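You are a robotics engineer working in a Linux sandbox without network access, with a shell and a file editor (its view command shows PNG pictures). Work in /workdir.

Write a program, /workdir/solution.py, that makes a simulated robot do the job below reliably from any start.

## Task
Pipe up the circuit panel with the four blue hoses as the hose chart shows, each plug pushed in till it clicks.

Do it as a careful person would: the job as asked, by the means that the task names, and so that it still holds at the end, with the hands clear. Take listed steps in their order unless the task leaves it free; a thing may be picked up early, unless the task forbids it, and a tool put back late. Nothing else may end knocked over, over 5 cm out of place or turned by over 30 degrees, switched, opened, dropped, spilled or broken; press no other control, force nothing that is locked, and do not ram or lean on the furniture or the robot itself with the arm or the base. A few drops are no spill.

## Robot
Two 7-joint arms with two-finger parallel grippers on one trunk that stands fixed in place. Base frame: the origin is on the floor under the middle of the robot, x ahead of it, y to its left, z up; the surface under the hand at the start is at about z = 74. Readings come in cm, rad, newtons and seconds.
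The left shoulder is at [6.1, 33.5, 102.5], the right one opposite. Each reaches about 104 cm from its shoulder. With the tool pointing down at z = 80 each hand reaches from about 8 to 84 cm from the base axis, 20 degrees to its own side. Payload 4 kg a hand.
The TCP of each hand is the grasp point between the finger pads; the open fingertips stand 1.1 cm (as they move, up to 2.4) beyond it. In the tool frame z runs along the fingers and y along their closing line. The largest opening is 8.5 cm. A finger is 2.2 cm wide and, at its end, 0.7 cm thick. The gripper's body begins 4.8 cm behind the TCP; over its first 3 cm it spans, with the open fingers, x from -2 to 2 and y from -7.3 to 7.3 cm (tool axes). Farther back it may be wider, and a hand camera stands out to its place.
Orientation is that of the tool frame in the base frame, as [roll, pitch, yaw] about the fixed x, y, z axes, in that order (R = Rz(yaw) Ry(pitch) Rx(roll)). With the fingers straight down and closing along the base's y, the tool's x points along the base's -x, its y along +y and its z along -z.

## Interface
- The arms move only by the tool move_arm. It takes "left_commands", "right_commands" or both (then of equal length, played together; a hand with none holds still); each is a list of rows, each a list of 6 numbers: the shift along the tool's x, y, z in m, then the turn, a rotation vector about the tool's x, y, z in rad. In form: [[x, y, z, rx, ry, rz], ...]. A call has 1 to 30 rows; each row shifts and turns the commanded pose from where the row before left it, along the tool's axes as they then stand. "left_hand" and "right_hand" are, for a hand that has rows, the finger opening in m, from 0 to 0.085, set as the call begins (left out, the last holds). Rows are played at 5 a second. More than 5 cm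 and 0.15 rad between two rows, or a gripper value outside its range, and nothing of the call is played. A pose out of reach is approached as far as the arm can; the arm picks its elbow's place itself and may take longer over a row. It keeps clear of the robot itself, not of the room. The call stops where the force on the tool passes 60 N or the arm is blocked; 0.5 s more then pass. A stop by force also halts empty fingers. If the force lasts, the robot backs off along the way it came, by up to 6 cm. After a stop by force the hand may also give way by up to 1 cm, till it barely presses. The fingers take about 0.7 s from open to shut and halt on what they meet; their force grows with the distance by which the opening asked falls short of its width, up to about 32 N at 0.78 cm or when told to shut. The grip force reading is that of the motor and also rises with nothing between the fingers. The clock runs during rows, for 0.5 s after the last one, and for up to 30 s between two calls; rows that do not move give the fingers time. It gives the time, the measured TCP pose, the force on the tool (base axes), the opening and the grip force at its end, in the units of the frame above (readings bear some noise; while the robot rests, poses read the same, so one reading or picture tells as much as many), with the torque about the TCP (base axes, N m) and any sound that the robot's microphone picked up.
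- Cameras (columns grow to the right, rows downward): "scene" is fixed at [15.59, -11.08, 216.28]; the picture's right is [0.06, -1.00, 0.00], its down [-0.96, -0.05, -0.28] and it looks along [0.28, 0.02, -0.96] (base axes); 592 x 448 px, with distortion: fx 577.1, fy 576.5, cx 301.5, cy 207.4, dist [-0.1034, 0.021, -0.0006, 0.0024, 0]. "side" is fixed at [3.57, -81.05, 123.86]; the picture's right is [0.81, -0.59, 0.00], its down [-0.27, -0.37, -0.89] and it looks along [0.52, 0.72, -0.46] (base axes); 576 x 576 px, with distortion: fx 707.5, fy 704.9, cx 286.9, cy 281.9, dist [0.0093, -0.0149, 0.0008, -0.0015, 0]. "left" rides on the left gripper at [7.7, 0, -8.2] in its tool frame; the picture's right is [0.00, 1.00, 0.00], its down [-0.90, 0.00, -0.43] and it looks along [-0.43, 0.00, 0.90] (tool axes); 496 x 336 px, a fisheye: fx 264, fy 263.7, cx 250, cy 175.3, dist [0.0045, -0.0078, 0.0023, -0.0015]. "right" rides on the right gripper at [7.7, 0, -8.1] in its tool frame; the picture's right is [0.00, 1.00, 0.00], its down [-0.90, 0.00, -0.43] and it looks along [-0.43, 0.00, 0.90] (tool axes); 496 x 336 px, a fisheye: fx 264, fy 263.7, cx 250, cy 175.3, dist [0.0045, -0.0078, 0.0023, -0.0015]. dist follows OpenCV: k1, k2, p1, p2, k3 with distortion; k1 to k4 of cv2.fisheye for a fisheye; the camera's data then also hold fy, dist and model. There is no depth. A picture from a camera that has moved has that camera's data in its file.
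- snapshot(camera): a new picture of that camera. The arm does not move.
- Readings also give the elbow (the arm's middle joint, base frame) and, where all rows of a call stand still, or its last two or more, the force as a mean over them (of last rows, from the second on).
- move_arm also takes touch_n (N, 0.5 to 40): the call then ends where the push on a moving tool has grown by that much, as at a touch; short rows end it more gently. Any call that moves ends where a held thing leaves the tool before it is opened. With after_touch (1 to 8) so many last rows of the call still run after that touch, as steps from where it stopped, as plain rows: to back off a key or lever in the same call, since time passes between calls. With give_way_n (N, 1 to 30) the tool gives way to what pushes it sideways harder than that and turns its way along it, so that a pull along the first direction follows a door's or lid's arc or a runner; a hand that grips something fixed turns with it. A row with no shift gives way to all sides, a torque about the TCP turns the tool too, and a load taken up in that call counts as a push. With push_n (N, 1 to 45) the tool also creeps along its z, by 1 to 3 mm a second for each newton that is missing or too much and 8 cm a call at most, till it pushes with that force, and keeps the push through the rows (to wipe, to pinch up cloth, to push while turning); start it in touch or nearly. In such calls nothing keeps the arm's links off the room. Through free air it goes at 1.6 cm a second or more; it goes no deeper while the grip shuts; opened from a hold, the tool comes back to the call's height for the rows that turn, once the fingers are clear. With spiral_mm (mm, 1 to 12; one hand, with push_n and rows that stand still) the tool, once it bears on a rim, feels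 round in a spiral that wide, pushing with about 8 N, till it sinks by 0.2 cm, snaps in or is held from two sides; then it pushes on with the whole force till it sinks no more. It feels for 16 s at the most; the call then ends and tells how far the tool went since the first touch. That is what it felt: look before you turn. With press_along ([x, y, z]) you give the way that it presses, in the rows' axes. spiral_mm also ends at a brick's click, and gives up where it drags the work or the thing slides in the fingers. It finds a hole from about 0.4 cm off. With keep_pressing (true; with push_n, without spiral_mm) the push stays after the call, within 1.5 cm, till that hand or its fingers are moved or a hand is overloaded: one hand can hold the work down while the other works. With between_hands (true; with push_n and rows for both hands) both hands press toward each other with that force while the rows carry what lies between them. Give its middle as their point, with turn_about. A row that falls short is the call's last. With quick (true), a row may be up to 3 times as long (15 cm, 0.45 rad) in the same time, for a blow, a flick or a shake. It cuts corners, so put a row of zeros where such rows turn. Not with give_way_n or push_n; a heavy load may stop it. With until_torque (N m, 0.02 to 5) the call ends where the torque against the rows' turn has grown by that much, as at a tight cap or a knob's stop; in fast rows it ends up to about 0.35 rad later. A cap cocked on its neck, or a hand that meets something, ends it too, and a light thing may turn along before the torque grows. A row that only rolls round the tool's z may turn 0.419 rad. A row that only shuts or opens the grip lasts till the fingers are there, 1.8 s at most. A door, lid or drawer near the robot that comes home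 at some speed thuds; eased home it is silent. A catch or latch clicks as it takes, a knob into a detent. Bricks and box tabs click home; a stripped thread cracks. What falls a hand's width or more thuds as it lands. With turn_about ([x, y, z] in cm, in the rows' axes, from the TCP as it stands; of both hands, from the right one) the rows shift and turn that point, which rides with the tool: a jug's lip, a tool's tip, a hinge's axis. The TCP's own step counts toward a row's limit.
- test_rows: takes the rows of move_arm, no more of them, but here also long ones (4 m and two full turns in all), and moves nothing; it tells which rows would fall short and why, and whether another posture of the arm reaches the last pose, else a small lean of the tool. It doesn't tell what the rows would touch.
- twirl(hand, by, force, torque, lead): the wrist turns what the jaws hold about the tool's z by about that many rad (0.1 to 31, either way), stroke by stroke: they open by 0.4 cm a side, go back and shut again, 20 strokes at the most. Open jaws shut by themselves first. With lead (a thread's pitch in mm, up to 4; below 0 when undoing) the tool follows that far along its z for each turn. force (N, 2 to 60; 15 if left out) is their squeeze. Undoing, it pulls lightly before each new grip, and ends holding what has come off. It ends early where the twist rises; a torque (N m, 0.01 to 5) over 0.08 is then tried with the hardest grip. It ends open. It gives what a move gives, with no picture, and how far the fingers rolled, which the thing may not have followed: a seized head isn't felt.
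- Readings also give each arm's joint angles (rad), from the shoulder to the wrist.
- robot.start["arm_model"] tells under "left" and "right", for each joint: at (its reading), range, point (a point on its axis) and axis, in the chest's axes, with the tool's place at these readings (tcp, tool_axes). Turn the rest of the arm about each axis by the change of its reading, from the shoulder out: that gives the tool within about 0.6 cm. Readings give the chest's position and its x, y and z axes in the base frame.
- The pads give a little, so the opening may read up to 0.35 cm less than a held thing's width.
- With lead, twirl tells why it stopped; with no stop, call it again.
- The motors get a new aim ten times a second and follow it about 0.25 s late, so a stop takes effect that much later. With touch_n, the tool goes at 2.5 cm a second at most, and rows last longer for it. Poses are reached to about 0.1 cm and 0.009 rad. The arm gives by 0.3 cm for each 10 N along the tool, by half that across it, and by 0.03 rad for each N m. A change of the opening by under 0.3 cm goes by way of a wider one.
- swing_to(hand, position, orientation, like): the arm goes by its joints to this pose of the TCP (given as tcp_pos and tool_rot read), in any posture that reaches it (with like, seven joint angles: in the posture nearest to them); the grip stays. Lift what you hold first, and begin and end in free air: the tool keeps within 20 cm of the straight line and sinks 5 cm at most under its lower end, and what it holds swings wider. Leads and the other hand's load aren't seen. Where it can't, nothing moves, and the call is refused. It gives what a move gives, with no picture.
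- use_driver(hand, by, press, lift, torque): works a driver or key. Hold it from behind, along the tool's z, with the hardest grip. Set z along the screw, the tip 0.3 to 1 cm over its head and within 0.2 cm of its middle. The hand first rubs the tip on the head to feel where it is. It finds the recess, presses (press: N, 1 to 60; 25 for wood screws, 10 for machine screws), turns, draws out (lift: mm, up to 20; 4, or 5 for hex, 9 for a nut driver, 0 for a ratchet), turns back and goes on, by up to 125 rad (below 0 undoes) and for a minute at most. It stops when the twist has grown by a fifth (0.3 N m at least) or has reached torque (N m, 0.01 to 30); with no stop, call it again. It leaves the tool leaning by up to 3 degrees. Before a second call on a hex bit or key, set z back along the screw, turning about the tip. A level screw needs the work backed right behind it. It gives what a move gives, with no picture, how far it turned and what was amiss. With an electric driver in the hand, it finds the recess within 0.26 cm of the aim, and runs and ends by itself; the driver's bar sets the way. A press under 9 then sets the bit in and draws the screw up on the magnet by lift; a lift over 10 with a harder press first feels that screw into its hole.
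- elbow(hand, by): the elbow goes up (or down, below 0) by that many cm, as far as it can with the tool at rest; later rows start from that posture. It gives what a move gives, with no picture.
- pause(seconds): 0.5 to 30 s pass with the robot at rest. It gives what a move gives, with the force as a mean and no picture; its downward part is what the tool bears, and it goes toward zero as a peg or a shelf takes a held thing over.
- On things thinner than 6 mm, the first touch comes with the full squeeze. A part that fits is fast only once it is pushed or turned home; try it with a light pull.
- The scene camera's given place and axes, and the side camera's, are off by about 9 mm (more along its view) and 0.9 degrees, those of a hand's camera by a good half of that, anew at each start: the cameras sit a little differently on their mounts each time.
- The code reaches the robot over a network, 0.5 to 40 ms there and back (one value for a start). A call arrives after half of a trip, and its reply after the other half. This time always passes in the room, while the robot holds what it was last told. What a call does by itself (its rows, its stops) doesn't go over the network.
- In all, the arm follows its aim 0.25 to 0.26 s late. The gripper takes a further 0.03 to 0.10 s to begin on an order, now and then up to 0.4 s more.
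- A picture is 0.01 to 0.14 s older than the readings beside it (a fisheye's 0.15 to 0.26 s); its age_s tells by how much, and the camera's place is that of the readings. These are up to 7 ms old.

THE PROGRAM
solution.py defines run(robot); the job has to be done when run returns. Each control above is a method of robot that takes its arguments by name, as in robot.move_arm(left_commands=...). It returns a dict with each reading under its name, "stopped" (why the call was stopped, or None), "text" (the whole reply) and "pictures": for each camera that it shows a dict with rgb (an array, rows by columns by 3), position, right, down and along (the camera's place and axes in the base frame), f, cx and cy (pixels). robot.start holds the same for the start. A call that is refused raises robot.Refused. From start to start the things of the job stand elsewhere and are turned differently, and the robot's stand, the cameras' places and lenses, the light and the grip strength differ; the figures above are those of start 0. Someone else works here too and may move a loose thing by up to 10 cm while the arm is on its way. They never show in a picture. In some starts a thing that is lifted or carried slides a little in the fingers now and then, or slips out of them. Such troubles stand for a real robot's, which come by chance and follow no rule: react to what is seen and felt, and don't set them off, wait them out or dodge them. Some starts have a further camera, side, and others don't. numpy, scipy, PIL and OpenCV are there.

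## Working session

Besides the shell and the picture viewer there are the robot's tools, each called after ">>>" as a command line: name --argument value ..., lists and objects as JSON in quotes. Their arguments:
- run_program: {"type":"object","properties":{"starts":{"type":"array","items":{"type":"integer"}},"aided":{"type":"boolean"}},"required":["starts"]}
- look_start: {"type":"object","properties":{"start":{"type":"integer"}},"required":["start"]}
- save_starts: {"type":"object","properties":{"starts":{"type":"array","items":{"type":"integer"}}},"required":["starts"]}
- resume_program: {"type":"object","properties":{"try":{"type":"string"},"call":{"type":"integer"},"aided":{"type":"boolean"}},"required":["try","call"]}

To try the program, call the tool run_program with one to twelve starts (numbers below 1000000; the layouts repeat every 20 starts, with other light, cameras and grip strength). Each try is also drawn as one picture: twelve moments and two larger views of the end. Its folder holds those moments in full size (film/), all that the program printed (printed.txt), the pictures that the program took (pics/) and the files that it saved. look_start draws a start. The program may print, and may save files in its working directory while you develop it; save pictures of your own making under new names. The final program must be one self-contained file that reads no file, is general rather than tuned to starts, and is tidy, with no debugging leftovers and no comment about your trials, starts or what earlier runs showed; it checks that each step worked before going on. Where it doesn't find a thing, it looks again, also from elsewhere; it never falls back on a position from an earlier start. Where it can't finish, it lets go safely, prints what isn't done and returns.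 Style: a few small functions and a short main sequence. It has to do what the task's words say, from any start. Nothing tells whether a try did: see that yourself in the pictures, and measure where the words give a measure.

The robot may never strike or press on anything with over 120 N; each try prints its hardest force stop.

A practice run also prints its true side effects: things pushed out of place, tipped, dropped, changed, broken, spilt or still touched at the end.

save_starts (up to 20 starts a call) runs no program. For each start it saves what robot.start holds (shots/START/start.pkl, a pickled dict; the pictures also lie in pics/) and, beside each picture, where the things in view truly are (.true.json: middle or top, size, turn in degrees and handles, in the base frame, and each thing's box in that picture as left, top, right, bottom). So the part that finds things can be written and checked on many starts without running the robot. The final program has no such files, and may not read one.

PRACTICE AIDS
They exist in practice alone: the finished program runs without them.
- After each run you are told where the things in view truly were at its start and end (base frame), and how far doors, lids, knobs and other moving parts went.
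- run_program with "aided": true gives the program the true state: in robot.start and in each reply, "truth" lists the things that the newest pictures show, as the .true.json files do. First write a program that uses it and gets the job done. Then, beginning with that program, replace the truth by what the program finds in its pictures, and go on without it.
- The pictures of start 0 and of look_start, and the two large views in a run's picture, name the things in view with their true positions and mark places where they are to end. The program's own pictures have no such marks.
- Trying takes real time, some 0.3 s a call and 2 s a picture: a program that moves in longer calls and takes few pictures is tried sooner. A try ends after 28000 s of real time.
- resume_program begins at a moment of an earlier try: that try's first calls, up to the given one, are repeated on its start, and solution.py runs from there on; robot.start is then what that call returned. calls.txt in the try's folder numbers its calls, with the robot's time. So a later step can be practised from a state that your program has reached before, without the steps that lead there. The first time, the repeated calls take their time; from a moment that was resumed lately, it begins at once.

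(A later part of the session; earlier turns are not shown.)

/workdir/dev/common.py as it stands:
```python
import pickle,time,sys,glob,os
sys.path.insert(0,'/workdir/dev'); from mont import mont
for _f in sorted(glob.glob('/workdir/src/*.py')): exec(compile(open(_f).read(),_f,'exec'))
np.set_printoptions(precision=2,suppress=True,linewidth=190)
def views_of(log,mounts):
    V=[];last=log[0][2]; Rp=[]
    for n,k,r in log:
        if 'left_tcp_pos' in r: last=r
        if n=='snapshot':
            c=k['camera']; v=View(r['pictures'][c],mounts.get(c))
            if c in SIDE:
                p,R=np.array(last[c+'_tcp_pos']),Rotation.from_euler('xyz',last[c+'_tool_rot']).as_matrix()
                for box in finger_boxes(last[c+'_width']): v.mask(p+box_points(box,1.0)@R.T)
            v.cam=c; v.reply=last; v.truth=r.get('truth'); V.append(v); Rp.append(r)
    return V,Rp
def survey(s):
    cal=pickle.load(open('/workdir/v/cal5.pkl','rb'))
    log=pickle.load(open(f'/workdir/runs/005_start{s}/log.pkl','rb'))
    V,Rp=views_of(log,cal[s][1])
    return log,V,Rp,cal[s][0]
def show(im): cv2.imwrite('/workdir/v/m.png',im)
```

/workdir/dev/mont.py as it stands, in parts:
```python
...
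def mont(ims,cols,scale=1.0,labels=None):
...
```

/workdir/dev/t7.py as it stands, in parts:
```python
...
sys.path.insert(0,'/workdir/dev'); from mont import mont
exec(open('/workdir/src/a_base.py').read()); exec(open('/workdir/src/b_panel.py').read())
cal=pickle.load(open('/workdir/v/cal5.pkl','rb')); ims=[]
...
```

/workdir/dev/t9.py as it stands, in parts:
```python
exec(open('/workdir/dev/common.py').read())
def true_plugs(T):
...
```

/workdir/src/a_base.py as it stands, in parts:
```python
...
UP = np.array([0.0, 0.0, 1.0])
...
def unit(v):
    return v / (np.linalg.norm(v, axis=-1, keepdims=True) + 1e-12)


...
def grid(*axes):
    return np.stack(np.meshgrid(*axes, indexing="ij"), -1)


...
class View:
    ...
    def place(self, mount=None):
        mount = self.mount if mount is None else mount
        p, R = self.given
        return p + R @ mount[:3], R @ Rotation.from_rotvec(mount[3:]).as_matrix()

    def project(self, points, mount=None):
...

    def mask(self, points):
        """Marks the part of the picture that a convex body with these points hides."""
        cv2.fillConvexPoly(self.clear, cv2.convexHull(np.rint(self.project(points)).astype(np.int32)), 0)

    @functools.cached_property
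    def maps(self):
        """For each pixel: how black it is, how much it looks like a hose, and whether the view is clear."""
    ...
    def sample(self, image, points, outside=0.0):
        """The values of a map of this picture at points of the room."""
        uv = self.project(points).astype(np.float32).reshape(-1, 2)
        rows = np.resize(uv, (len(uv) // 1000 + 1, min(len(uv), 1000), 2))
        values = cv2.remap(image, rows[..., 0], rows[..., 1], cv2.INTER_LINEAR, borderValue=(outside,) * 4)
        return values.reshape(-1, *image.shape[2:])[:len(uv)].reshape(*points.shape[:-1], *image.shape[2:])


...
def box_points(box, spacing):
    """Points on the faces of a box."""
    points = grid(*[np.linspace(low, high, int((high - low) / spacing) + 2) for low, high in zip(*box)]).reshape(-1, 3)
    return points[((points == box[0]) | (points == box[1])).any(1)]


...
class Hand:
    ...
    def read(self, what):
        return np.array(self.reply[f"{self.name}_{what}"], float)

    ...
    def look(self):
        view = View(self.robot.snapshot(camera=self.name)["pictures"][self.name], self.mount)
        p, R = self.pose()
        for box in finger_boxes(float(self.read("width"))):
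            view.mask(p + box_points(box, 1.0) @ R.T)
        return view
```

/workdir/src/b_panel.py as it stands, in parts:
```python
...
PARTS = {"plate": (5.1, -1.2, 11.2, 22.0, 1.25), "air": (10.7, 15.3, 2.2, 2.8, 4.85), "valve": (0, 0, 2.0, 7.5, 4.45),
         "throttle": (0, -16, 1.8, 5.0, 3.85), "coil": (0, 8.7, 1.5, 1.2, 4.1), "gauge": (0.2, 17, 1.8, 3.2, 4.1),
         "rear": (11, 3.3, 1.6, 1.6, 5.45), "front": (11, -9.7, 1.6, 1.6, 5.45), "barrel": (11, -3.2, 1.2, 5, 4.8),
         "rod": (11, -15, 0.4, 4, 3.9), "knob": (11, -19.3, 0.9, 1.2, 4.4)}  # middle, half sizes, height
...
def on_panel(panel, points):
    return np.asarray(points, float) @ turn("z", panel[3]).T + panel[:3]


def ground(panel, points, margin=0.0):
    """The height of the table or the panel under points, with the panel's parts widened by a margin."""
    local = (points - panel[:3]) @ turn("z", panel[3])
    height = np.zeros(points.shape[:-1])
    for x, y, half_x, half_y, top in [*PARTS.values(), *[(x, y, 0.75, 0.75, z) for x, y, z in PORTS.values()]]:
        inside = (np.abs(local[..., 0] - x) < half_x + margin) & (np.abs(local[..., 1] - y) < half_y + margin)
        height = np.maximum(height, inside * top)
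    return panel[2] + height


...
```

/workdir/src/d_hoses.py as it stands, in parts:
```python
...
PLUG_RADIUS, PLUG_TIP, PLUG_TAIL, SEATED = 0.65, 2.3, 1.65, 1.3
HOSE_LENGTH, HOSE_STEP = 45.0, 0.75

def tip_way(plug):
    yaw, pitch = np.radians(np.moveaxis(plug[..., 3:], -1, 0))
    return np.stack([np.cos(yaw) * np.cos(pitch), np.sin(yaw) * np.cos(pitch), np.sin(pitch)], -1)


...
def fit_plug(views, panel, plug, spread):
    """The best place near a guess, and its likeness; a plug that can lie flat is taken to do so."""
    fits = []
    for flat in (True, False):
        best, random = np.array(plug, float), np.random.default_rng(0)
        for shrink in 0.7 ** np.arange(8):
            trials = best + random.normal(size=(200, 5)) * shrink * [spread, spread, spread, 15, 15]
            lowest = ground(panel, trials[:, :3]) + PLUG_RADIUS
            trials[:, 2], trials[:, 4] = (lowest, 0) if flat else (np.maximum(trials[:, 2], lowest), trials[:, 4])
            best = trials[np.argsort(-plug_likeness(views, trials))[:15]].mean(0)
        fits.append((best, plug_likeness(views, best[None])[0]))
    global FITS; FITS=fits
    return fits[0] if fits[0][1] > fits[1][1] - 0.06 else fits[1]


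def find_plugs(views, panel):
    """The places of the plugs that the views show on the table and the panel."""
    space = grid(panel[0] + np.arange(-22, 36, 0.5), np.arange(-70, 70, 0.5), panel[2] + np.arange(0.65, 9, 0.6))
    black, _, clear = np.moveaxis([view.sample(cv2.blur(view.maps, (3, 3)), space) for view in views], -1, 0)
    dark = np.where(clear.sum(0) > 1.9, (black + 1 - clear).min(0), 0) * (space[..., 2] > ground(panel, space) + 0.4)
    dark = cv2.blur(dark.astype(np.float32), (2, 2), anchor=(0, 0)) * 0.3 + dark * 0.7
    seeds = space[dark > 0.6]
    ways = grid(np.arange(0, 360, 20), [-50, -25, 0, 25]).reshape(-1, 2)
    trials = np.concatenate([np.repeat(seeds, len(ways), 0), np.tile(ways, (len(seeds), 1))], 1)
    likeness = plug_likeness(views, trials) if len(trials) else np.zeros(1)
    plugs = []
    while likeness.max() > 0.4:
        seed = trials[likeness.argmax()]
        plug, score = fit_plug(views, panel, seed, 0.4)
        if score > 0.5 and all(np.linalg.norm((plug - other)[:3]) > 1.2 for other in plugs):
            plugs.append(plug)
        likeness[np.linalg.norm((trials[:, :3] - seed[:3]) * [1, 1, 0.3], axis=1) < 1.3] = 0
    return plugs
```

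```bash
cd /workdir && python - <<'EOF'
s=open('src/a_base.py').read()
s=s.replace('''    def mask(self, points):
        """Marks the part of the picture that a convex body with these points hides."""
        cv2.fillConvexPoly(self.clear, cv2.convexHull(np.rint(self.project(points)).astype(np.int32)), 0)
''','''    def paint(self, image, points, value):
        """Fills the outline of the convex body with these points in a map of this picture."""
        cv2.fillConvexPoly(image, cv2.convexHull(np.rint(self.project(points)).astype(np.int32)), value)
''')
s=s.replace("view.mask(p + box_points(box, 1.0) @ R.T)","view.paint(view.clear, p + box_points(box, 1.0) @ R.T, 0)")
open('src/a_base.py','w').write(s)
s=open('dev/common.py').read()
s=s.replace("v.mask(p+box_points(box,1.0)@R.T)","v.paint(v.clear,p+box_points(box,1.0)@R.T,0)")
open('dev/common.py','w').write(s)
s=open('src/b_panel.py').read()
s=s.replace('''def ground(''','''def part_points(panel, name):
    x, y, half_x, half_y, top = PARTS[name]
    return on_panel(panel, box_points([(x - half_x, y - half_y, 1.25), (x + half_x, y + half_y, top)], 1.0))


def ground(''')
open('src/b_panel.py','w').write(s)
s=open('src/d_hoses.py').read()
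s=s.replace("global FITS; FITS=fits\n    ","")
a=s.index("    plugs = []\n")
s=s[:a]+'''    fits = []
    while likeness.max() > 0.45:
        seed = trials[likeness.argmax()]
        fits.append(fit_plug(views, panel, seed, 0.4))
        likeness[np.linalg.norm((trials[:, :3] - seed[:3]) * [1, 1, 0.3], axis=1) < 1.3] = 0
    plugs, known = [], [part_points(panel, name).mean(0) + 0.6 * UP for name in ("coil", "knob")]
    for plug, score in sorted(fits, key=lambda fit: -fit[1]):
        offsets = np.array(known) - plug[:3]
        in_line = any(np.linalg.norm(np.cross(offsets, unit(plug[:3] - view.place()[0])), axis=1).min() < 1.4 for view in views)
        if score > (0.85 if in_line else 0.6) and np.linalg.norm(offsets, axis=1).min() > 1.2:
            plugs.append(plug)
            known.append(plug[:3])
    return plugs


def follow_hose(evidence, panel, plug, others):
    """Follows the hose from a plug along many trial paths. For each other plug: the best score and path to it."""
    bends = grid(np.radians([-42, -27, -15, -6, 0, 6, 15, 27, 42]), np.radians([-35, -14, 0, 14, 35])).reshape(-1, 2)
    ways, scores = -tip_way(plug)[None], np.zeros(1)
    paths = (plug[:3] + PLUG_TAIL * ways)[:, None]
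    found = [(0, None)] * len(others)
    for count in range(1, int(1.06 * HOSE_LENGTH / HOSE_STEP)):
        across = unit(np.cross(ways, UP) + [1e-6, 0, 0])[:, None]
        trials = ways[:, None] + np.tan(bends[:, :1]) * across + np.tan(bends[:, 1:]) * np.cross(across, ways[:, None])
        points = paths[:, -1:] + HOSE_STEP * unit(trials)
        height = points[..., 2] - ground(panel, points, -0.2) - 0.2
        gain = np.mean([view.sample(image, points) for view, image in evidence], 0)
        gain -= 0.5 * (bends ** 2).sum(1) + 0.015 * height.clip(0, 8) + 2 * (-height - 0.1).clip(0)
        points, trials, totals = points.reshape(-1, 3), unit(trials).reshape(-1, 3), (scores[:, None] + gain).ravel()
        order = np.argsort(-totals)[:6000]
        cells = np.rint(np.c_[points[order] / 0.5, trials[order] * 2]) @ 400.0 ** np.array([5, 4, 3, 2, 1.5, 1]) ** 1
        keep = order[np.sort(np.unique(cells, return_index=True)[1])[:400]]
        paths, ways, scores = np.concatenate([paths[keep // len(bends)], points[keep, None]], 1), trials[keep], totals[keep]
        for k, other in enumerate(others if count * HOSE_STEP > 0.93 * HOSE_LENGTH else []):
            gap = np.linalg.norm(paths[:, -1] - other[:3] + PLUG_TAIL * tip_way(other), axis=1)
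            rating = (scores - 3 * gap - 3 * (1 - ways @ tip_way(other))) / count * (gap < 2)
            if rating.max() > found[k][0]:
                found[k] = rating.max(), paths[rating.argmax()]
    return found


def hose_evidence(views, panel):
    """For each view, how much each pixel speaks for a hose; fingers and the blue valve say neither yes nor no."""
    evidence = []
    for view in views:
        image = cv2.GaussianBlur(view.maps[..., 1] + 0.4 * (1 - view.clear), (0, 0), 0.8)
        view.paint(image, part_points(panel, "valve"), 0.45)
        evidence.append((view, image))
    return evidence
'''
s=s.replace("np.rint(np.c_[points[order] / 0.5, trials[order] * 2]) @ 400.0 ** np.array([5, 4, 3, 2, 1.5, 1]) ** 1","np.rint(np.c_[points[order] * 2, trials[order] * 2]) @ [1e9, 1e6, 1e3, 1e2, 1e1, 1]")
open('src/d_hoses.py','w').write(s)
EOF
cat > dev/t10.py <<'EOF'
exec(open('/workdir/dev/common.py').read())
ims=[]
for s in (1,9,10,15,16):
    log,V,Rp,panel=survey(s)
    for idx in ((7,8),(14,15)):
        views=[V[i] for i in idx]; t0=time.time()
        P=find_plugs(views,panel); ev=hose_evidence(views,panel)
        im=views[0].rgb[:,:,::-1].copy(); im=cv2.resize(im,None,fx=2,fy=2,interpolation=cv2.INTER_CUBIC)
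        print(s,idx,len(P))
        for i,p in enumerate(P):
            F=follow_hose(ev,panel,p,P)
            print('   ',p,[(round(float(f[0]),2),None if f[1] is None else len(f[1])-1) for f in F])
            f=max(F,key=lambda f:f[0])
            if f[1] is not None:
                cv2.polylines(im,[np.rint((views[0].project(f[1])*2+0.5)*8).astype(np.int32)],False,[(0,0,255),(0,255,255),(255,0,255),(0,120,255),(0,0,0),(255,255,255)][i%6],1,cv2.LINE_AA,3)
        print('   time',round(time.time()-t0,1))
        ims.append(im[60:560,150:850])
show(mont(ims,4,0.7))
EOF
python dev/t10.py
```

```text
1 (7, 8) 4
    [ 34.72  21.93  74.63 209.37   0.  ] [(0.0, None), (0.0, None), (0.0, None), (0.0, None)]
    [ 33.88  26.3   74.63 184.42   0.  ] [(0.0, None), (0.0, None), (0.0, None), (0.0, None)]
    [ 45.06  33.23  74.63 146.36   0.  ] [(0.0, None), (0.0, None), (0.0, None), (0.83, 59)]
    [ 42.34  28.91  74.63 150.24   0.  ] [(0.0, None), (0.0, None), (0.82, 60), (0.82, 62)]
   time 1.9
1 (14, 15) 4
    [ 30.64 -30.88  74.63 157.26   0.  ] [(0.0, None), (0.79, 60), (0.0, None), (0.0, None)]
    [ 29.15 -35.58  74.63 158.05   0.  ] [(0.78, 60), (0.0, None), (0.0, None), (0.0, None)]
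    [ 41.76 -46.06  74.63 203.38   0.  ] [(0.0, None), (0.0, None), (0.0, None), (0.75, 60)]
    [ 44.4  -50.12  74.63 211.27   0.  ] [(0.0, None), (0.0, None), (0.76, 60), (0.0, None)]
   time 1.7
9 (7, 8) 4
    [ 35.49  41.62  74.64 191.74   0.  ] [(0.0, None), (0.83, 57), (0.0, None), (0.83, 60)]
    [ 37.12  51.86  74.64 161.13   0.  ] [(0.0, None), (0.83, 56), (0.0, None), (0.83, 58)]
    [ 37.42  55.22  74.64 164.84   0.  ] [(0.81, 56), (0.8, 56), (0.0, None), (0.82, 58)]
    [ 34.6   45.69  74.64 195.66   0.  ] [(0.0, None), (0.82, 59), (0.0, None), (0.83, 62)]
   time 1.6
9 (14, 15) 4
    [ 30.76 -17.68  74.64 214.1    0.  ] [(0.0, None), (0.0, None), (0.0, None), (0.0, None)]
    [ 33.46 -21.63  74.64 213.51   0.  ] [(0.0, None), (0.86, 56), (0.0, None), (0.0, None)]
    [ 41.41 -20.71  74.64 149.58   0.  ] [(0.0, None), (0.0, None), (0.0, None), (0.71, 59)]
    [ 43.9  -16.63  74.64 150.46   0.  ] [(0.0, None), (0.0, None), (0.0, None), (0.74, 60)]
   time 1.9
10 (7, 8) 4
    [ 27.07  35.    74.61 173.8    0.  ] [(0.0, None), (0.82, 60), (0.0, None), (0.0, None)]
    [ 26.57  30.26  74.61 172.88   0.  ] [(0.82, 60), (0.0, None), (0.0, None), (0.0, None)]
    [ 33.    44.18  74.61 196.43   0.  ] [(0.0, None), (0.0, None), (0.0, None), (0.75, 59)]
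    [ 31.65  48.76  74.61 197.16   0.  ] [(0.0, None), (0.0, None), (0.74, 60), (0.0, None)]
   time 1.7
10 (14, 15) 4
    [ 26.91 -22.7   74.61 212.92   0.  ] [(0.0, None), (0.0, None), (0.0, None), (0.0, None)]
    [ 24.32 -18.69  74.61 212.24   0.  ] [(0.69, 59), (0.0, None), (0.0, None), (0.0, None)]
    [ 32.69 -34.86  74.61 146.99   0.  ] [(0.0, None), (0.0, None), (0.0, None), (0.58, 60)]
    [ 30.11 -38.89  74.61 147.48   0.  ] [(0.0, None), (0.0, None), (0.59, 59), (0.0, None)]
   time 2.6
15 (7, 8) 4
    [ 36.96  25.21  74.68 178.96   0.  ] [(0.0, None), (0.86, 59), (0.0, None), (0.0, None)]
    [ 37.09  29.99  74.68 179.74   0.  ] [(0.87, 59), (0.0, None), (0.0, None), (0.0, None)]
    [ 37.4   36.47  74.68 215.72   0.  ] [(0.0, None), (0.0, None), (0.0, None), (0.75, 59)]
    [ 34.62  40.38  74.68 215.25   0.  ] [(0.0, None), (0.0, None), (0.75, 58), (0.0, None)]
   time 1.7
15 (14, 15) 4
    [ 38.55 -28.28  74.68 191.35   0.  ] [(0.0, None), (0.83, 60), (0.0, None), (0.0, None)]
    [ 39.5  -32.99  74.68 191.     0.  ] [(0.83, 60), (0.0, None), (0.0, None), (0.0, None)]
    [ 33.83 -39.77  74.68 212.91   0.  ] [(0.0, None), (0.0, None), (0.0, None), (0.0, None)]
    [ 36.48 -43.75  74.68 213.45   0.  ] [(0.0, None), (0.0, None), (0.0, None), (0.0, None)]
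   time 1.8
16 (7, 8) 4
    [ 32.43  29.04  74.68 178.02   0.  ] [(0.0, None), (0.84, 59), (0.0, None), (0.0, None)]
    [ 32.33  24.26  74.68 177.79   0.  ] [(0.83, 59), (0.0, None), (0.0, None), (0.0, None)]
    [ 42.63  32.41  74.68 182.28   0.  ] [(0.0, None), (0.0, None), (0.0, None), (0.8, 59)]
    [ 42.45  37.2   74.68 183.19   0.  ] [(0.0, None), (0.0, None), (0.81, 60), (0.0, None)]
   time 1.9
16 (14, 15) 4
    [ 30.48 -23.6   74.68 209.09   0.  ] [(0.79, 56), (0.0, None), (0.0, None), (0.0, None)]
    [ 32.74 -27.81  74.68 208.17   0.  ] [(0.79, 60), (0.0, None), (0.0, None), (0.0, None)]
    [ 40.93 -41.59  74.68 205.16   0.  ] [(0.0, None), (0.0, None), (0.0, None), (0.67, 60)]
    [ 43.02 -45.9   74.68 206.14   0.  ] [(0.0, None), (0.0, None), (0.67, 60), (0.0, None)]
   time 2.1
```

View /workdir/v/m.png

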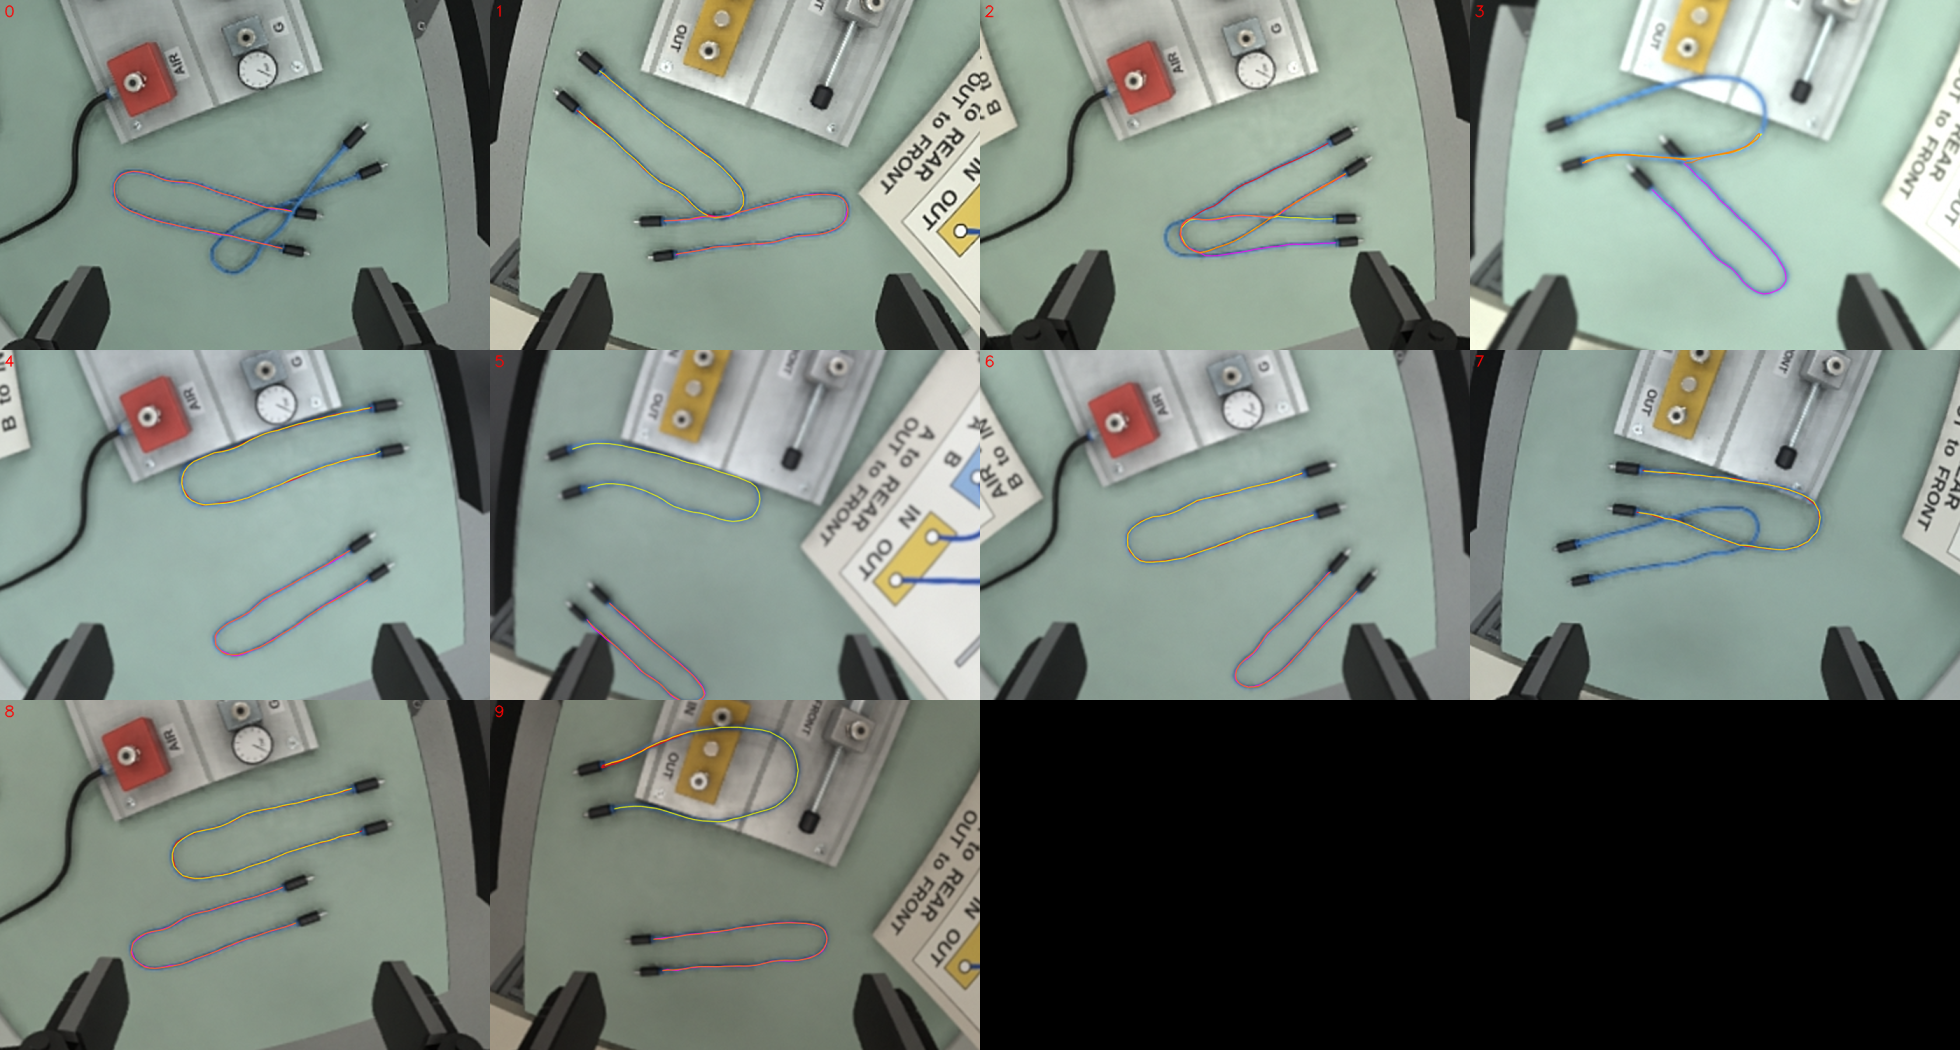

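```bash
cd /workdir && python - <<'EOF'
s=open('src/d_hoses.py').read()
a=s.index("def follow_hose"); b=s.index("def hose_evidence")
s=s[:a]+'''def follow_hose(evidence, panel, plug):
    """Many trial paths from a plug to the middle of its hose, with their scores and last directions."""
    bends = grid(np.radians([-38, -26, -15, -6, 0, 6, 15, 26, 38]), np.radians([-35, -14, 0, 14, 35])).reshape(-1, 2)
    ways, scores = -tip_way(plug)[None], np.zeros(1)
    paths = (plug[:3] + PLUG_TAIL * ways)[:, None]
    for _ in range(HALF_STEPS):
        across = unit(np.cross(ways, UP) + [1e-6, 0, 0])[:, None]
        trials = unit(ways[:, None] + np.tan(bends[:, :1]) * across + np.tan(bends[:, 1:]) * np.cross(across, ways[:, None]))
        points = paths[:, -1:] + HOSE_LENGTH / 2 / HALF_STEPS * trials
        height = points[..., 2] - ground(panel, points, -0.2) - 0.2
        gain = np.mean([view.sample(image, points) for view, image in evidence], 0)
        gain -= 0.7 * (bends ** 2).sum(1) + 0.012 * height.clip(0, 8) + 2 * (-height - 0.1).clip(0)
        points, trials, totals = points.reshape(-1, 3), trials.reshape(-1, 3), (scores[:, None] + gain).ravel()
        keep = best_of_each(np.c_[points, trials] * 2, totals, 1)[:2500]
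        retraced = np.linalg.norm(paths[keep // len(bends), :-3] - points[keep, None], axis=2) < 0.7
        totals[keep] -= 0.5 * retraced.any(1)
        keep = keep[best_of_each(points[keep] / 2, totals[keep], 25)[:500]]
        paths, ways, scores = np.concatenate([paths[keep // len(bends)], points[keep, None]], 1), trials[keep], totals[keep]
    return paths, scores, ways


def best_of_each(cells, scores, count):
    """The indices of the few best scores in each cell of a unit grid, the best first."""
    keys = np.rint(cells).astype(np.int64) @ 1000 ** np.arange(cells.shape[1], dtype=np.int64)
    order = np.lexsort((-scores, keys))
    order = order[np.arange(len(order)) - np.searchsorted(keys[order], keys[order]) < count]
    return order[np.argsort(-scores[order])]


def join_halves(one, other):
    """The rating (near 0.8 for a true hose) and the course of the best hose made of two halves."""
    gaps = np.linalg.norm(one[0][:, None, -1] - other[0][:, -1], axis=2)
    ratings = one[1][:, None] + other[1] - 3 * gaps.clip(0.3, 8) - 3 * (1 + one[2] @ other[2].T)
    i, j = np.unravel_index(ratings.argmax(), ratings.shape)
    return ratings.max() / (2 * HALF_STEPS), np.concatenate([one[0][i], other[0][j, -2::-1]])


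'''+s[b:]
s=s.replace("HOSE_LENGTH, HOSE_STEP = 45.0, 0.75","HOSE_LENGTH, HALF_STEPS = 44.7, 30")
open('src/d_hoses.py','w').write(s)
EOF
cat > dev/t10.py <<'EOF'
exec(open('/workdir/dev/common.py').read())
ims=[]
for s in (1,9,10,15,16):
    log,V,Rp,panel=survey(s)
    for idx in ((7,8),(14,15)):
        views=[V[i] for i in idx]; t0=time.time()
        P=find_plugs(views,panel); ev=hose_evidence(views,panel)
        im=views[0].rgb[:,:,::-1].copy(); im=cv2.resize(im,None,fx=2,fy=2,interpolation=cv2.INTER_CUBIC)
        H=[follow_hose(ev,panel,p) for p in P]
        J={(i,j):join_halves(H[i],H[j]) for i,j in itertools.combinations(range(len(P)),2)}
        print(s,idx,len(P),round(time.time()-t0,1),{k:round(float(v[0]),2) for k,v in J.items()})
        best=max([((0,1),(2,3)),((0,2),(1,3)),((0,3),(1,2))],key=lambda m:J[m[0]][0]+J[m[1]][0])
        for i,k in enumerate(best):
            cv2.polylines(im,[np.rint((views[0].project(J[k][1])*2+0.5)*8).astype(np.int32)],False,[(0,0,255),(0,255,255)][i],1,cv2.LINE_AA,3)
        ims.append(im[60:560,150:850])
show(mont(ims,4,0.7))
EOF
python dev/t10.py
```

```text
1 (7, 8) 4 2.0 {(0, 1): 0.78, (0, 2): 0.81, (0, 3): 0.76, (1, 2): 0.8, (1, 3): 0.77, (2, 3): 0.81}
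1 (14, 15) 4 1.6 {(0, 1): 0.78, (0, 2): 0.52, (0, 3): 0.38, (1, 2): 0.59, (1, 3): 0.34, (2, 3): 0.74}
9 (7, 8) 4 1.4 {(0, 1): 0.75, (0, 2): 0.75, (0, 3): 0.81, (1, 2): 0.78, (1, 3): 0.79, (2, 3): 0.75}
9 (14, 15) 4 2.0 {(0, 1): 0.5, (0, 2): 0.37, (0, 3): 0.6, (1, 2): 0.38, (1, 3): 0.77, (2, 3): 0.35}
10 (7, 8) 4 1.7 {(0, 1): 0.81, (0, 2): 0.41, (0, 3): 0.36, (1, 2): 0.38, (1, 3): 0.36, (2, 3): 0.73}
10 (14, 15) 4 2.5 {(0, 1): 0.68, (0, 2): 0.28, (0, 3): 0.23, (1, 2): 0.23, (1, 3): 0.21, (2, 3): 0.57}
15 (7, 8) 4 2.0 {(0, 1): 0.84, (0, 2): 0.4, (0, 3): 0.39, (1, 2): 0.42, (1, 3): 0.38, (2, 3): 0.73}
15 (14, 15) 4 2.0 {(0, 1): 0.83, (0, 2): 0.53, (0, 3): 0.54, (1, 2): 0.73, (1, 3): 0.66, (2, 3): 0.76}
16 (7, 8) 4 1.6 {(0, 1): 0.82, (0, 2): 0.51, (0, 3): 0.4, (1, 2): 0.45, (1, 3): 0.42, (2, 3): 0.79}
16 (14, 15) 4 2.0 {(0, 1): 0.78, (0, 2): 0.33, (0, 3): 0.34, (1, 2): 0.32, (1, 3): 0.28, (2, 3): 0.66}
```

View /workdir/v/m.png

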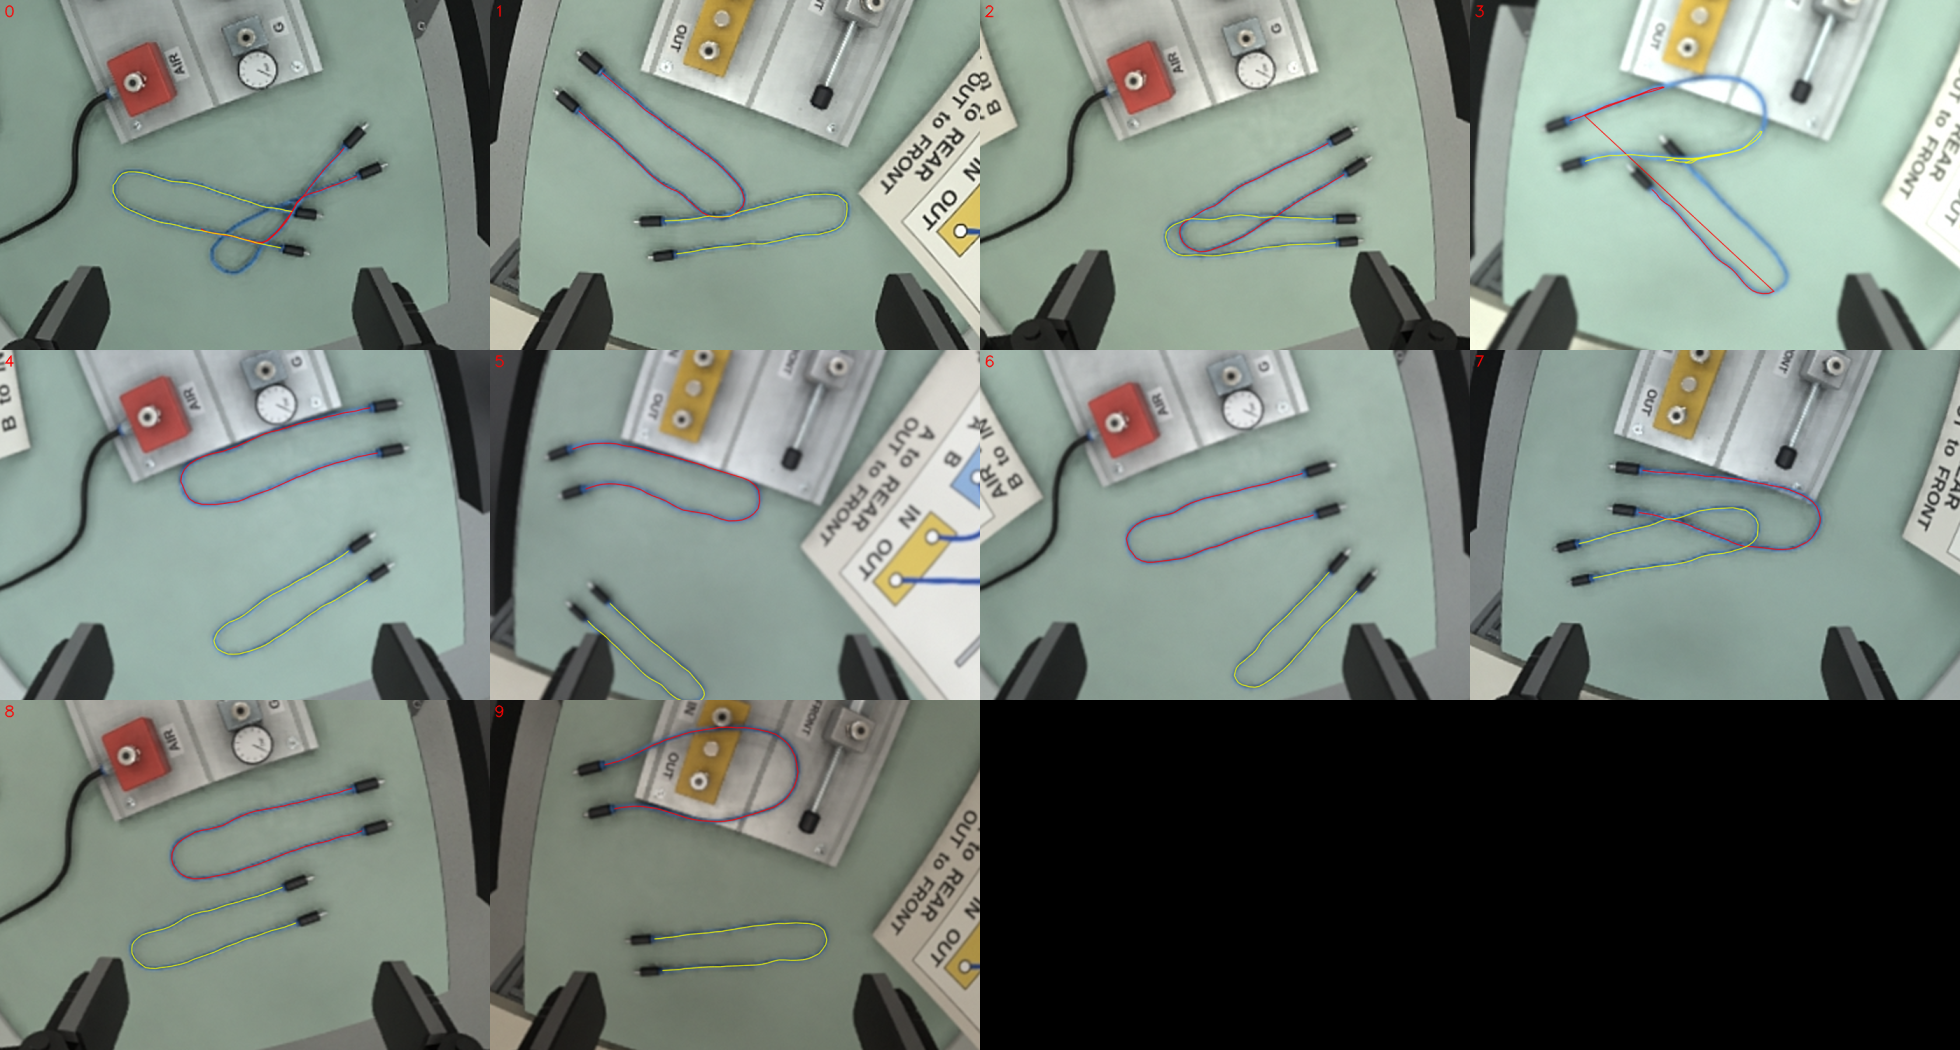

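```bash
cd /workdir && python - <<'EOF'
s=open('src/d_hoses.py').read()
s=s.replace('''        retraced = np.linalg.norm(paths[keep // len(bends), :-3] - points[keep, None], axis=2) < 0.7
''','''        retraced = np.linalg.norm((paths[keep // len(bends), :-3] - points[keep, None]) * [1, 1, 0.25], axis=2) < 0.65
''')
s=s.replace('''        image = cv2.GaussianBlur(view.maps[..., 1] + 0.4 * (1 - view.clear), (0, 0), 0.8)
''','''        image = cv2.GaussianBlur(view.maps[..., 1], (0, 0), 0.8)
        image = image / np.maximum(cv2.dilate(image, np.ones((5, 5))), 0.3) + 0.45 * (1 - view.clear)
''')
s=s.replace('''    i, j = np.unravel_index(ratings.argmax(), ratings.shape)
    return ratings.max() / (2 * HALF_STEPS), np.concatenate([one[0][i], other[0][j, -2::-1]])
''','''    j = ratings.argmax(1)
    shared = np.linalg.norm(one[0][:, :-2, None] - other[0][j, None, :-2], axis=3).min(2) < 0.5
    ratings = ratings.max(1) - 0.4 * shared.sum(1)
    i = ratings.argmax()
    return ratings[i] / (2 * HALF_STEPS), np.concatenate([one[0][i], other[0][j[i], -2::-1]])
''')
open('src/d_hoses.py','w').write(s)
EOF
python dev/t10.py
```

```text
1 (7, 8) 4 2.5 {(0, 1): 0.78, (0, 2): 0.71, (0, 3): 0.84, (1, 2): 0.71, (1, 3): 0.82, (2, 3): 0.91}
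1 (14, 15) 4 2.1 {(0, 1): 0.9, (0, 2): 0.85, (0, 3): 0.67, (1, 2): 0.86, (1, 3): 0.7, (2, 3): 0.9}
9 (7, 8) 4 1.9 {(0, 1): 0.85, (0, 2): 0.87, (0, 3): 0.9, (1, 2): 0.9, (1, 3): 0.86, (2, 3): 0.85}
9 (14, 15) 4 2.4 {(0, 1): 0.92, (0, 2): 0.51, (0, 3): 0.65, (1, 2): 0.53, (1, 3): 0.69, (2, 3): 0.9}
10 (7, 8) 4 2.0 {(0, 1): 0.91, (0, 2): 0.5, (0, 3): 0.47, (1, 2): 0.49, (1, 3): 0.48, (2, 3): 0.84}
10 (14, 15) 4 3.0 {(0, 1): 0.89, (0, 2): 0.52, (0, 3): 0.49, (1, 2): 0.49, (1, 3): 0.48, (2, 3): 0.89}
15 (7, 8) 4 2.2 {(0, 1): 0.92, (0, 2): 0.51, (0, 3): 0.53, (1, 2): 0.53, (1, 3): 0.52, (2, 3): 0.91}
15 (14, 15) 4 2.3 {(0, 1): 0.92, (0, 2): 0.63, (0, 3): 0.65, (1, 2): 0.75, (1, 3): 0.79, (2, 3): 0.9}
16 (7, 8) 4 2.5 {(0, 1): 0.92, (0, 2): 0.53, (0, 3): 0.51, (1, 2): 0.49, (1, 3): 0.53, (2, 3): 0.91}
16 (14, 15) 4 2.4 {(0, 1): 0.9, (0, 2): 0.48, (0, 3): 0.51, (1, 2): 0.51, (1, 3): 0.49, (2, 3): 0.9}
```

View /workdir/v/m.png

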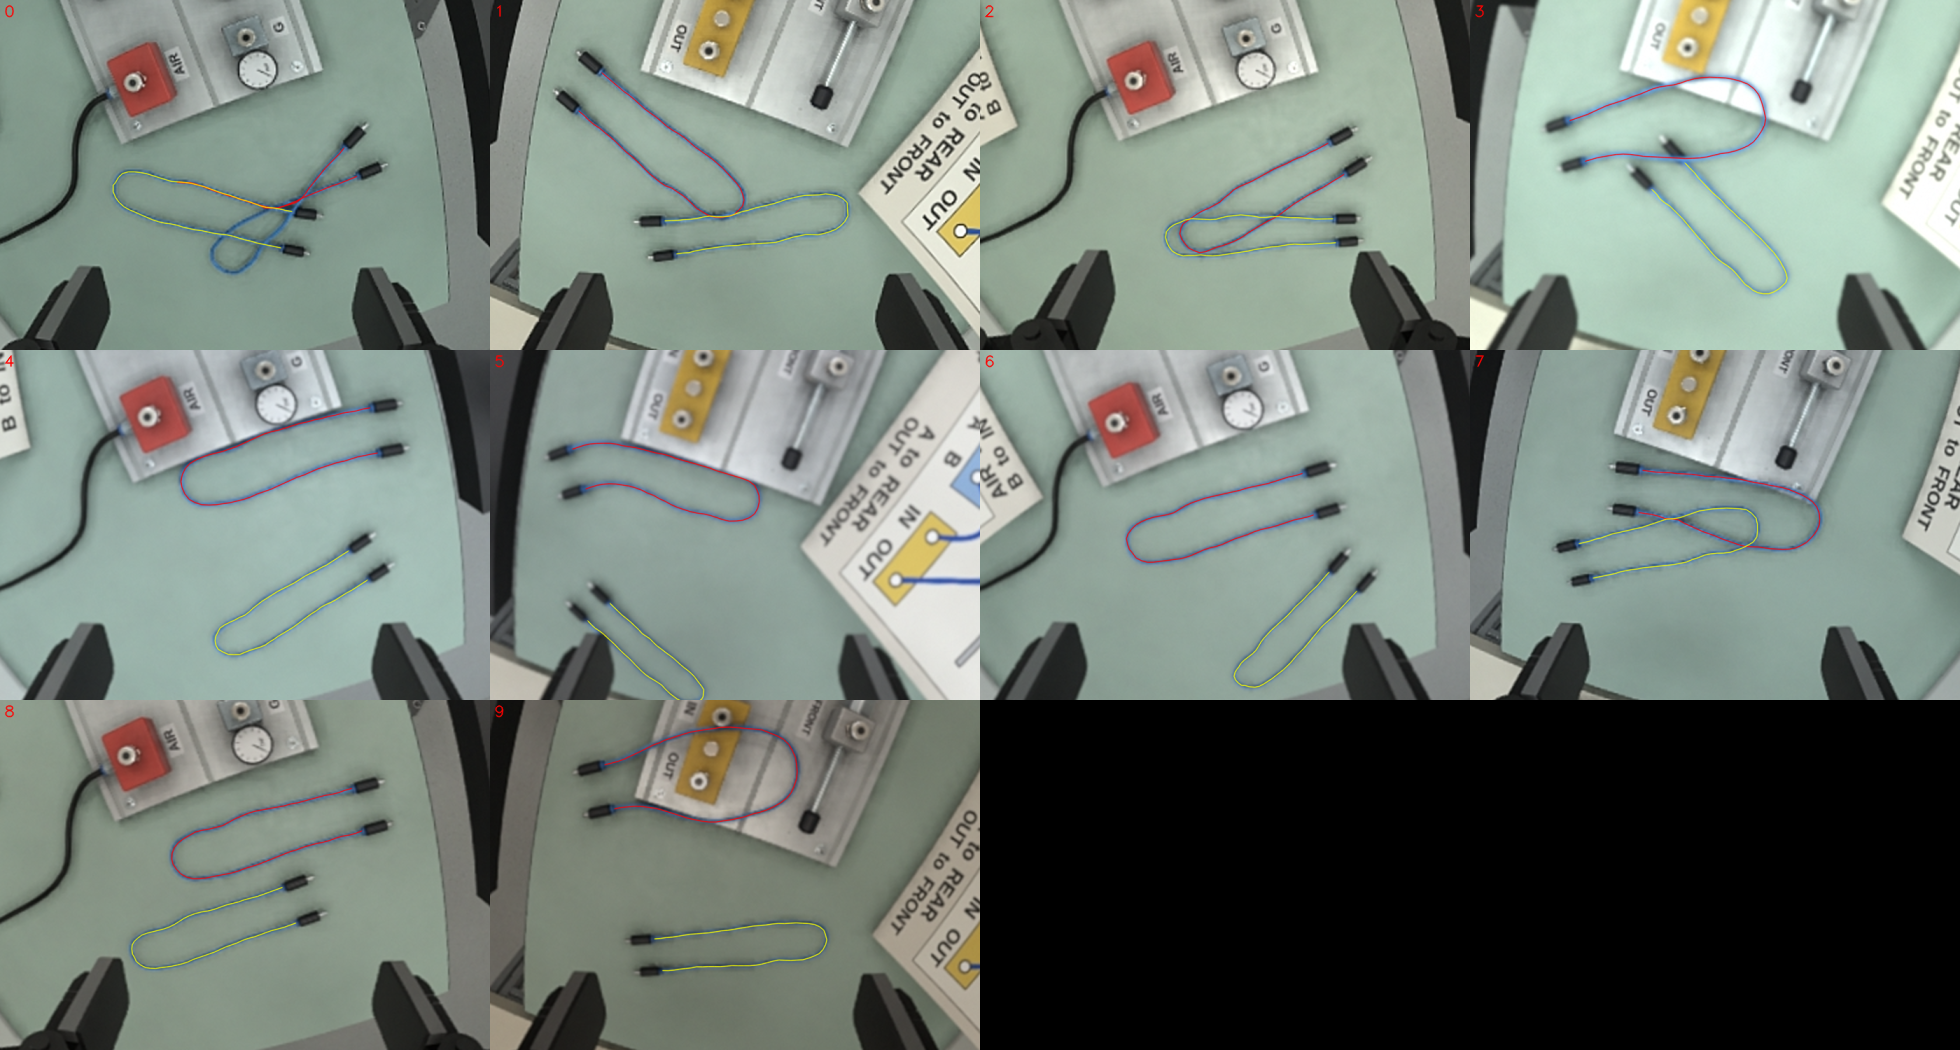

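```bash
cd /workdir && python - <<'EOF'
s=open('src/d_hoses.py').read()
s=s.replace('''        gain = np.mean([view.sample(image, points) for view, image in evidence], 0)
''','''        hose, weight = np.moveaxis(sum(view.sample(image, points) for view, image in evidence), -1, 0)
        gain = (hose + 0.12) / (weight + 0.3)
''')
a=s.index("def hose_evidence")
s=s[:a]+'''def hose_evidence(view, panel):
    """How much each pixel speaks for a hose, and its weight; the fingers and the blue valve have none."""
    image, weight = cv2.GaussianBlur(view.maps[..., 1], (0, 0), 0.8), view.clear.copy()
    view.paint(weight, part_points(panel, "valve"), 0)
    return np.dstack([weight * image / np.maximum(cv2.dilate(image, np.ones((5, 5))), 0.3), weight])
'''
open('src/d_hoses.py','w').write(s)
s=open('dev/t10.py').read()
s=s.replace("ev=hose_evidence(views,panel)","ev=[(v,hose_evidence(v,panel)) for v in views]")
open('dev/t10.py','w').write(s)
EOF
python dev/t10.py
cat dev/kin.py | head -60; python - <<'EOF'
import pickle,numpy as np
st=pickle.load(open('/workdir/shots/0/start.pkl','rb'))
for h in ('left','right'):
    m=st['arm_model'][h]; print(h,np.round(m['range'],2).tolist()); print(np.round(m['point'],1).tolist()); 
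EOF
```

```text
1 (7, 8) 4 2.2 {(0, 1): 0.82, (0, 2): 0.61, (0, 3): 0.76, (1, 2): 0.66, (1, 3): 0.76, (2, 3): 0.83}
1 (14, 15) 4 1.8 {(0, 1): 0.83, (0, 2): 0.78, (0, 3): 0.59, (1, 2): 0.79, (1, 3): 0.63, (2, 3): 0.83}
9 (7, 8) 4 1.5 {(0, 1): 0.79, (0, 2): 0.8, (0, 3): 0.83, (1, 2): 0.83, (1, 3): 0.79, (2, 3): 0.79}
9 (14, 15) 4 2.1 {(0, 1): 0.85, (0, 2): 0.43, (0, 3): 0.53, (1, 2): 0.47, (1, 3): 0.64, (2, 3): 0.83}
10 (7, 8) 4 1.7 {(0, 1): 0.84, (0, 2): 0.45, (0, 3): 0.43, (1, 2): 0.43, (1, 3): 0.44, (2, 3): 0.82}
10 (14, 15) 4 2.7 {(0, 1): 0.82, (0, 2): 0.45, (0, 3): 0.42, (1, 2): 0.42, (1, 3): 0.42, (2, 3): 0.83}
15 (7, 8) 4 2.0 {(0, 1): 0.85, (0, 2): 0.44, (0, 3): 0.45, (1, 2): 0.46, (1, 3): 0.45, (2, 3): 0.84}
15 (14, 15) 4 2.1 {(0, 1): 0.84, (0, 2): 0.57, (0, 3): 0.59, (1, 2): 0.71, (1, 3): 0.7, (2, 3): 0.83}
16 (7, 8) 4 2.0 {(0, 1): 0.84, (0, 2): 0.46, (0, 3): 0.44, (1, 2): 0.42, (1, 3): 0.46, (2, 3): 0.83}
16 (14, 15) 4 2.1 {(0, 1): 0.83, (0, 2): 0.41, (0, 3): 0.44, (1, 2): 0.44, (1, 3): 0.42, (2, 3): 0.83}
import numpy as np, pickle
from scipy.spatial.transform import Rotation as Rot
np.set_printoptions(precision=3,suppress=True,linewidth=160)
class Arm:
    def __init__(s,start,h):
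        m=start['arm_model'][h]; C=np.array(start['chest axes']).T; o=np.array(start['chest position'])
        s.at=np.array(m['at']); s.lim=np.array(m['range']); s.pt=np.array(m['point'])@C.T+o
        s.ax=np.array(m['axis'])@C.T; s.ax/=np.linalg.norm(s.ax,axis=1,keepdims=True)
        s.p=C@np.array(m['tcp'])+o; s.R=C@np.array(m['tool_axes']).T
        s.K=np.array([np.cross(np.eye(3),a) for a in s.ax]); s.K2=s.K@s.K
    def fk(s,q):
        R=np.eye(3);t=np.zeros(3);pts=[];axs=[]
        for i in range(7):
            pts.append(R@s.pt[i]+t); axs.append(R@s.ax[i]); d=q[i]-s.at[i]
            E=np.eye(3)+np.sin(d)*s.K[i]+(1-np.cos(d))*s.K2[i]
            t=t+R@(s.pt[i]-E@s.pt[i]); R=R@E
        return R@s.p+t,R@s.R,np.array(pts),np.array(axs)
    def jac(s,q):
        p,R,pts,axs=s.fk(q); return p,R,np.vstack([np.cross(axs,p-pts).T/100,axs.T])
    def follow(s,q,p1,R1,n=40):
        p0,R0,_,_=s.fk(q); rv=Rot.from_matrix(R0.T@R1).as_rotvec(); q=q.copy()
        for k in list(range(1,n+1))+[n,n]:
            p,R,J=s.jac(q); e=np.r_[(p0+(p1-p0)*k/n-p)/100,Rot.from_matrix(R0@Rot.from_rotvec(rv*k/n).as_matrix()@R.T).as_rotvec()]
            q+=J.T@np.linalg.solve(J@J.T+1e-5*np.eye(6),e)
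        return q
if __name__=='__main__':
    st=pickle.load(open('shots/0/start.pkl','rb')); a=Arm(st,'right')
    for run in ['002','003']:
        S=pickle.load(open(f'runs/{run}_start0/shots.pkl','rb')); q0=np.array(st['right_joint angles'])
        for d in S:
            if d['cam']!='right': continue
            r=d['read']; q=np.array(r['right_joint angles']); p,R,pts,_=a.fk(q)
            Rm=Rot.from_euler('xyz',r['right_tool_rot']).as_matrix()
            qq=a.follow(q0,p,R)
            print(p-r['right_tcp_pos'],Rot.from_matrix(R@Rm.T).as_rotvec(),q,'minnorm diff',q-qq); q0=q
    for h in ('left','right'):
        a=Arm(st,h); p,R,pts,ax=a.fk(np.zeros(7)); print(p,R,pts,ax,sep='\n')
    for s in range(0,20,2):
        st=pickle.load(open(f'shots/{s}/start.pkl','rb')); print(st['left_joint angles'],st['right_joint angles'])
left [[-3.05, 3.05], [-2.2, 2.2], [-3.05, 3.05], [0.03, 2.53], [-3.05, 3.05], [-2.04, 2.04], [-3.05, 3.05]]
[[6.0, 33.0, -12.8], [6.1, 33.5, 0.0], [12.0, 33.5, 20.2], [17.6, 32.4, 40.5], [34.7, 20.5, 39.6], [43.6, 14.8, 39.1], [43.6, 14.7, 22.4]]
right [[-3.05, 3.05], [-2.2, 2.2], [-3.05, 3.05], [0.03, 2.53], [-3.05, 3.05], [-2.04, 2.04], [-3.05, 3.05]]
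[[6.0, -33.0, -12.8], [5.7, -33.5, 0.0], [15.4, -40.1, 17.5], [25.0, -45.8, 35.3], [40.4, -31.8, 34.2], [48.4, -24.8, 33.4], [48.4, -24.8, 16.7]]
```

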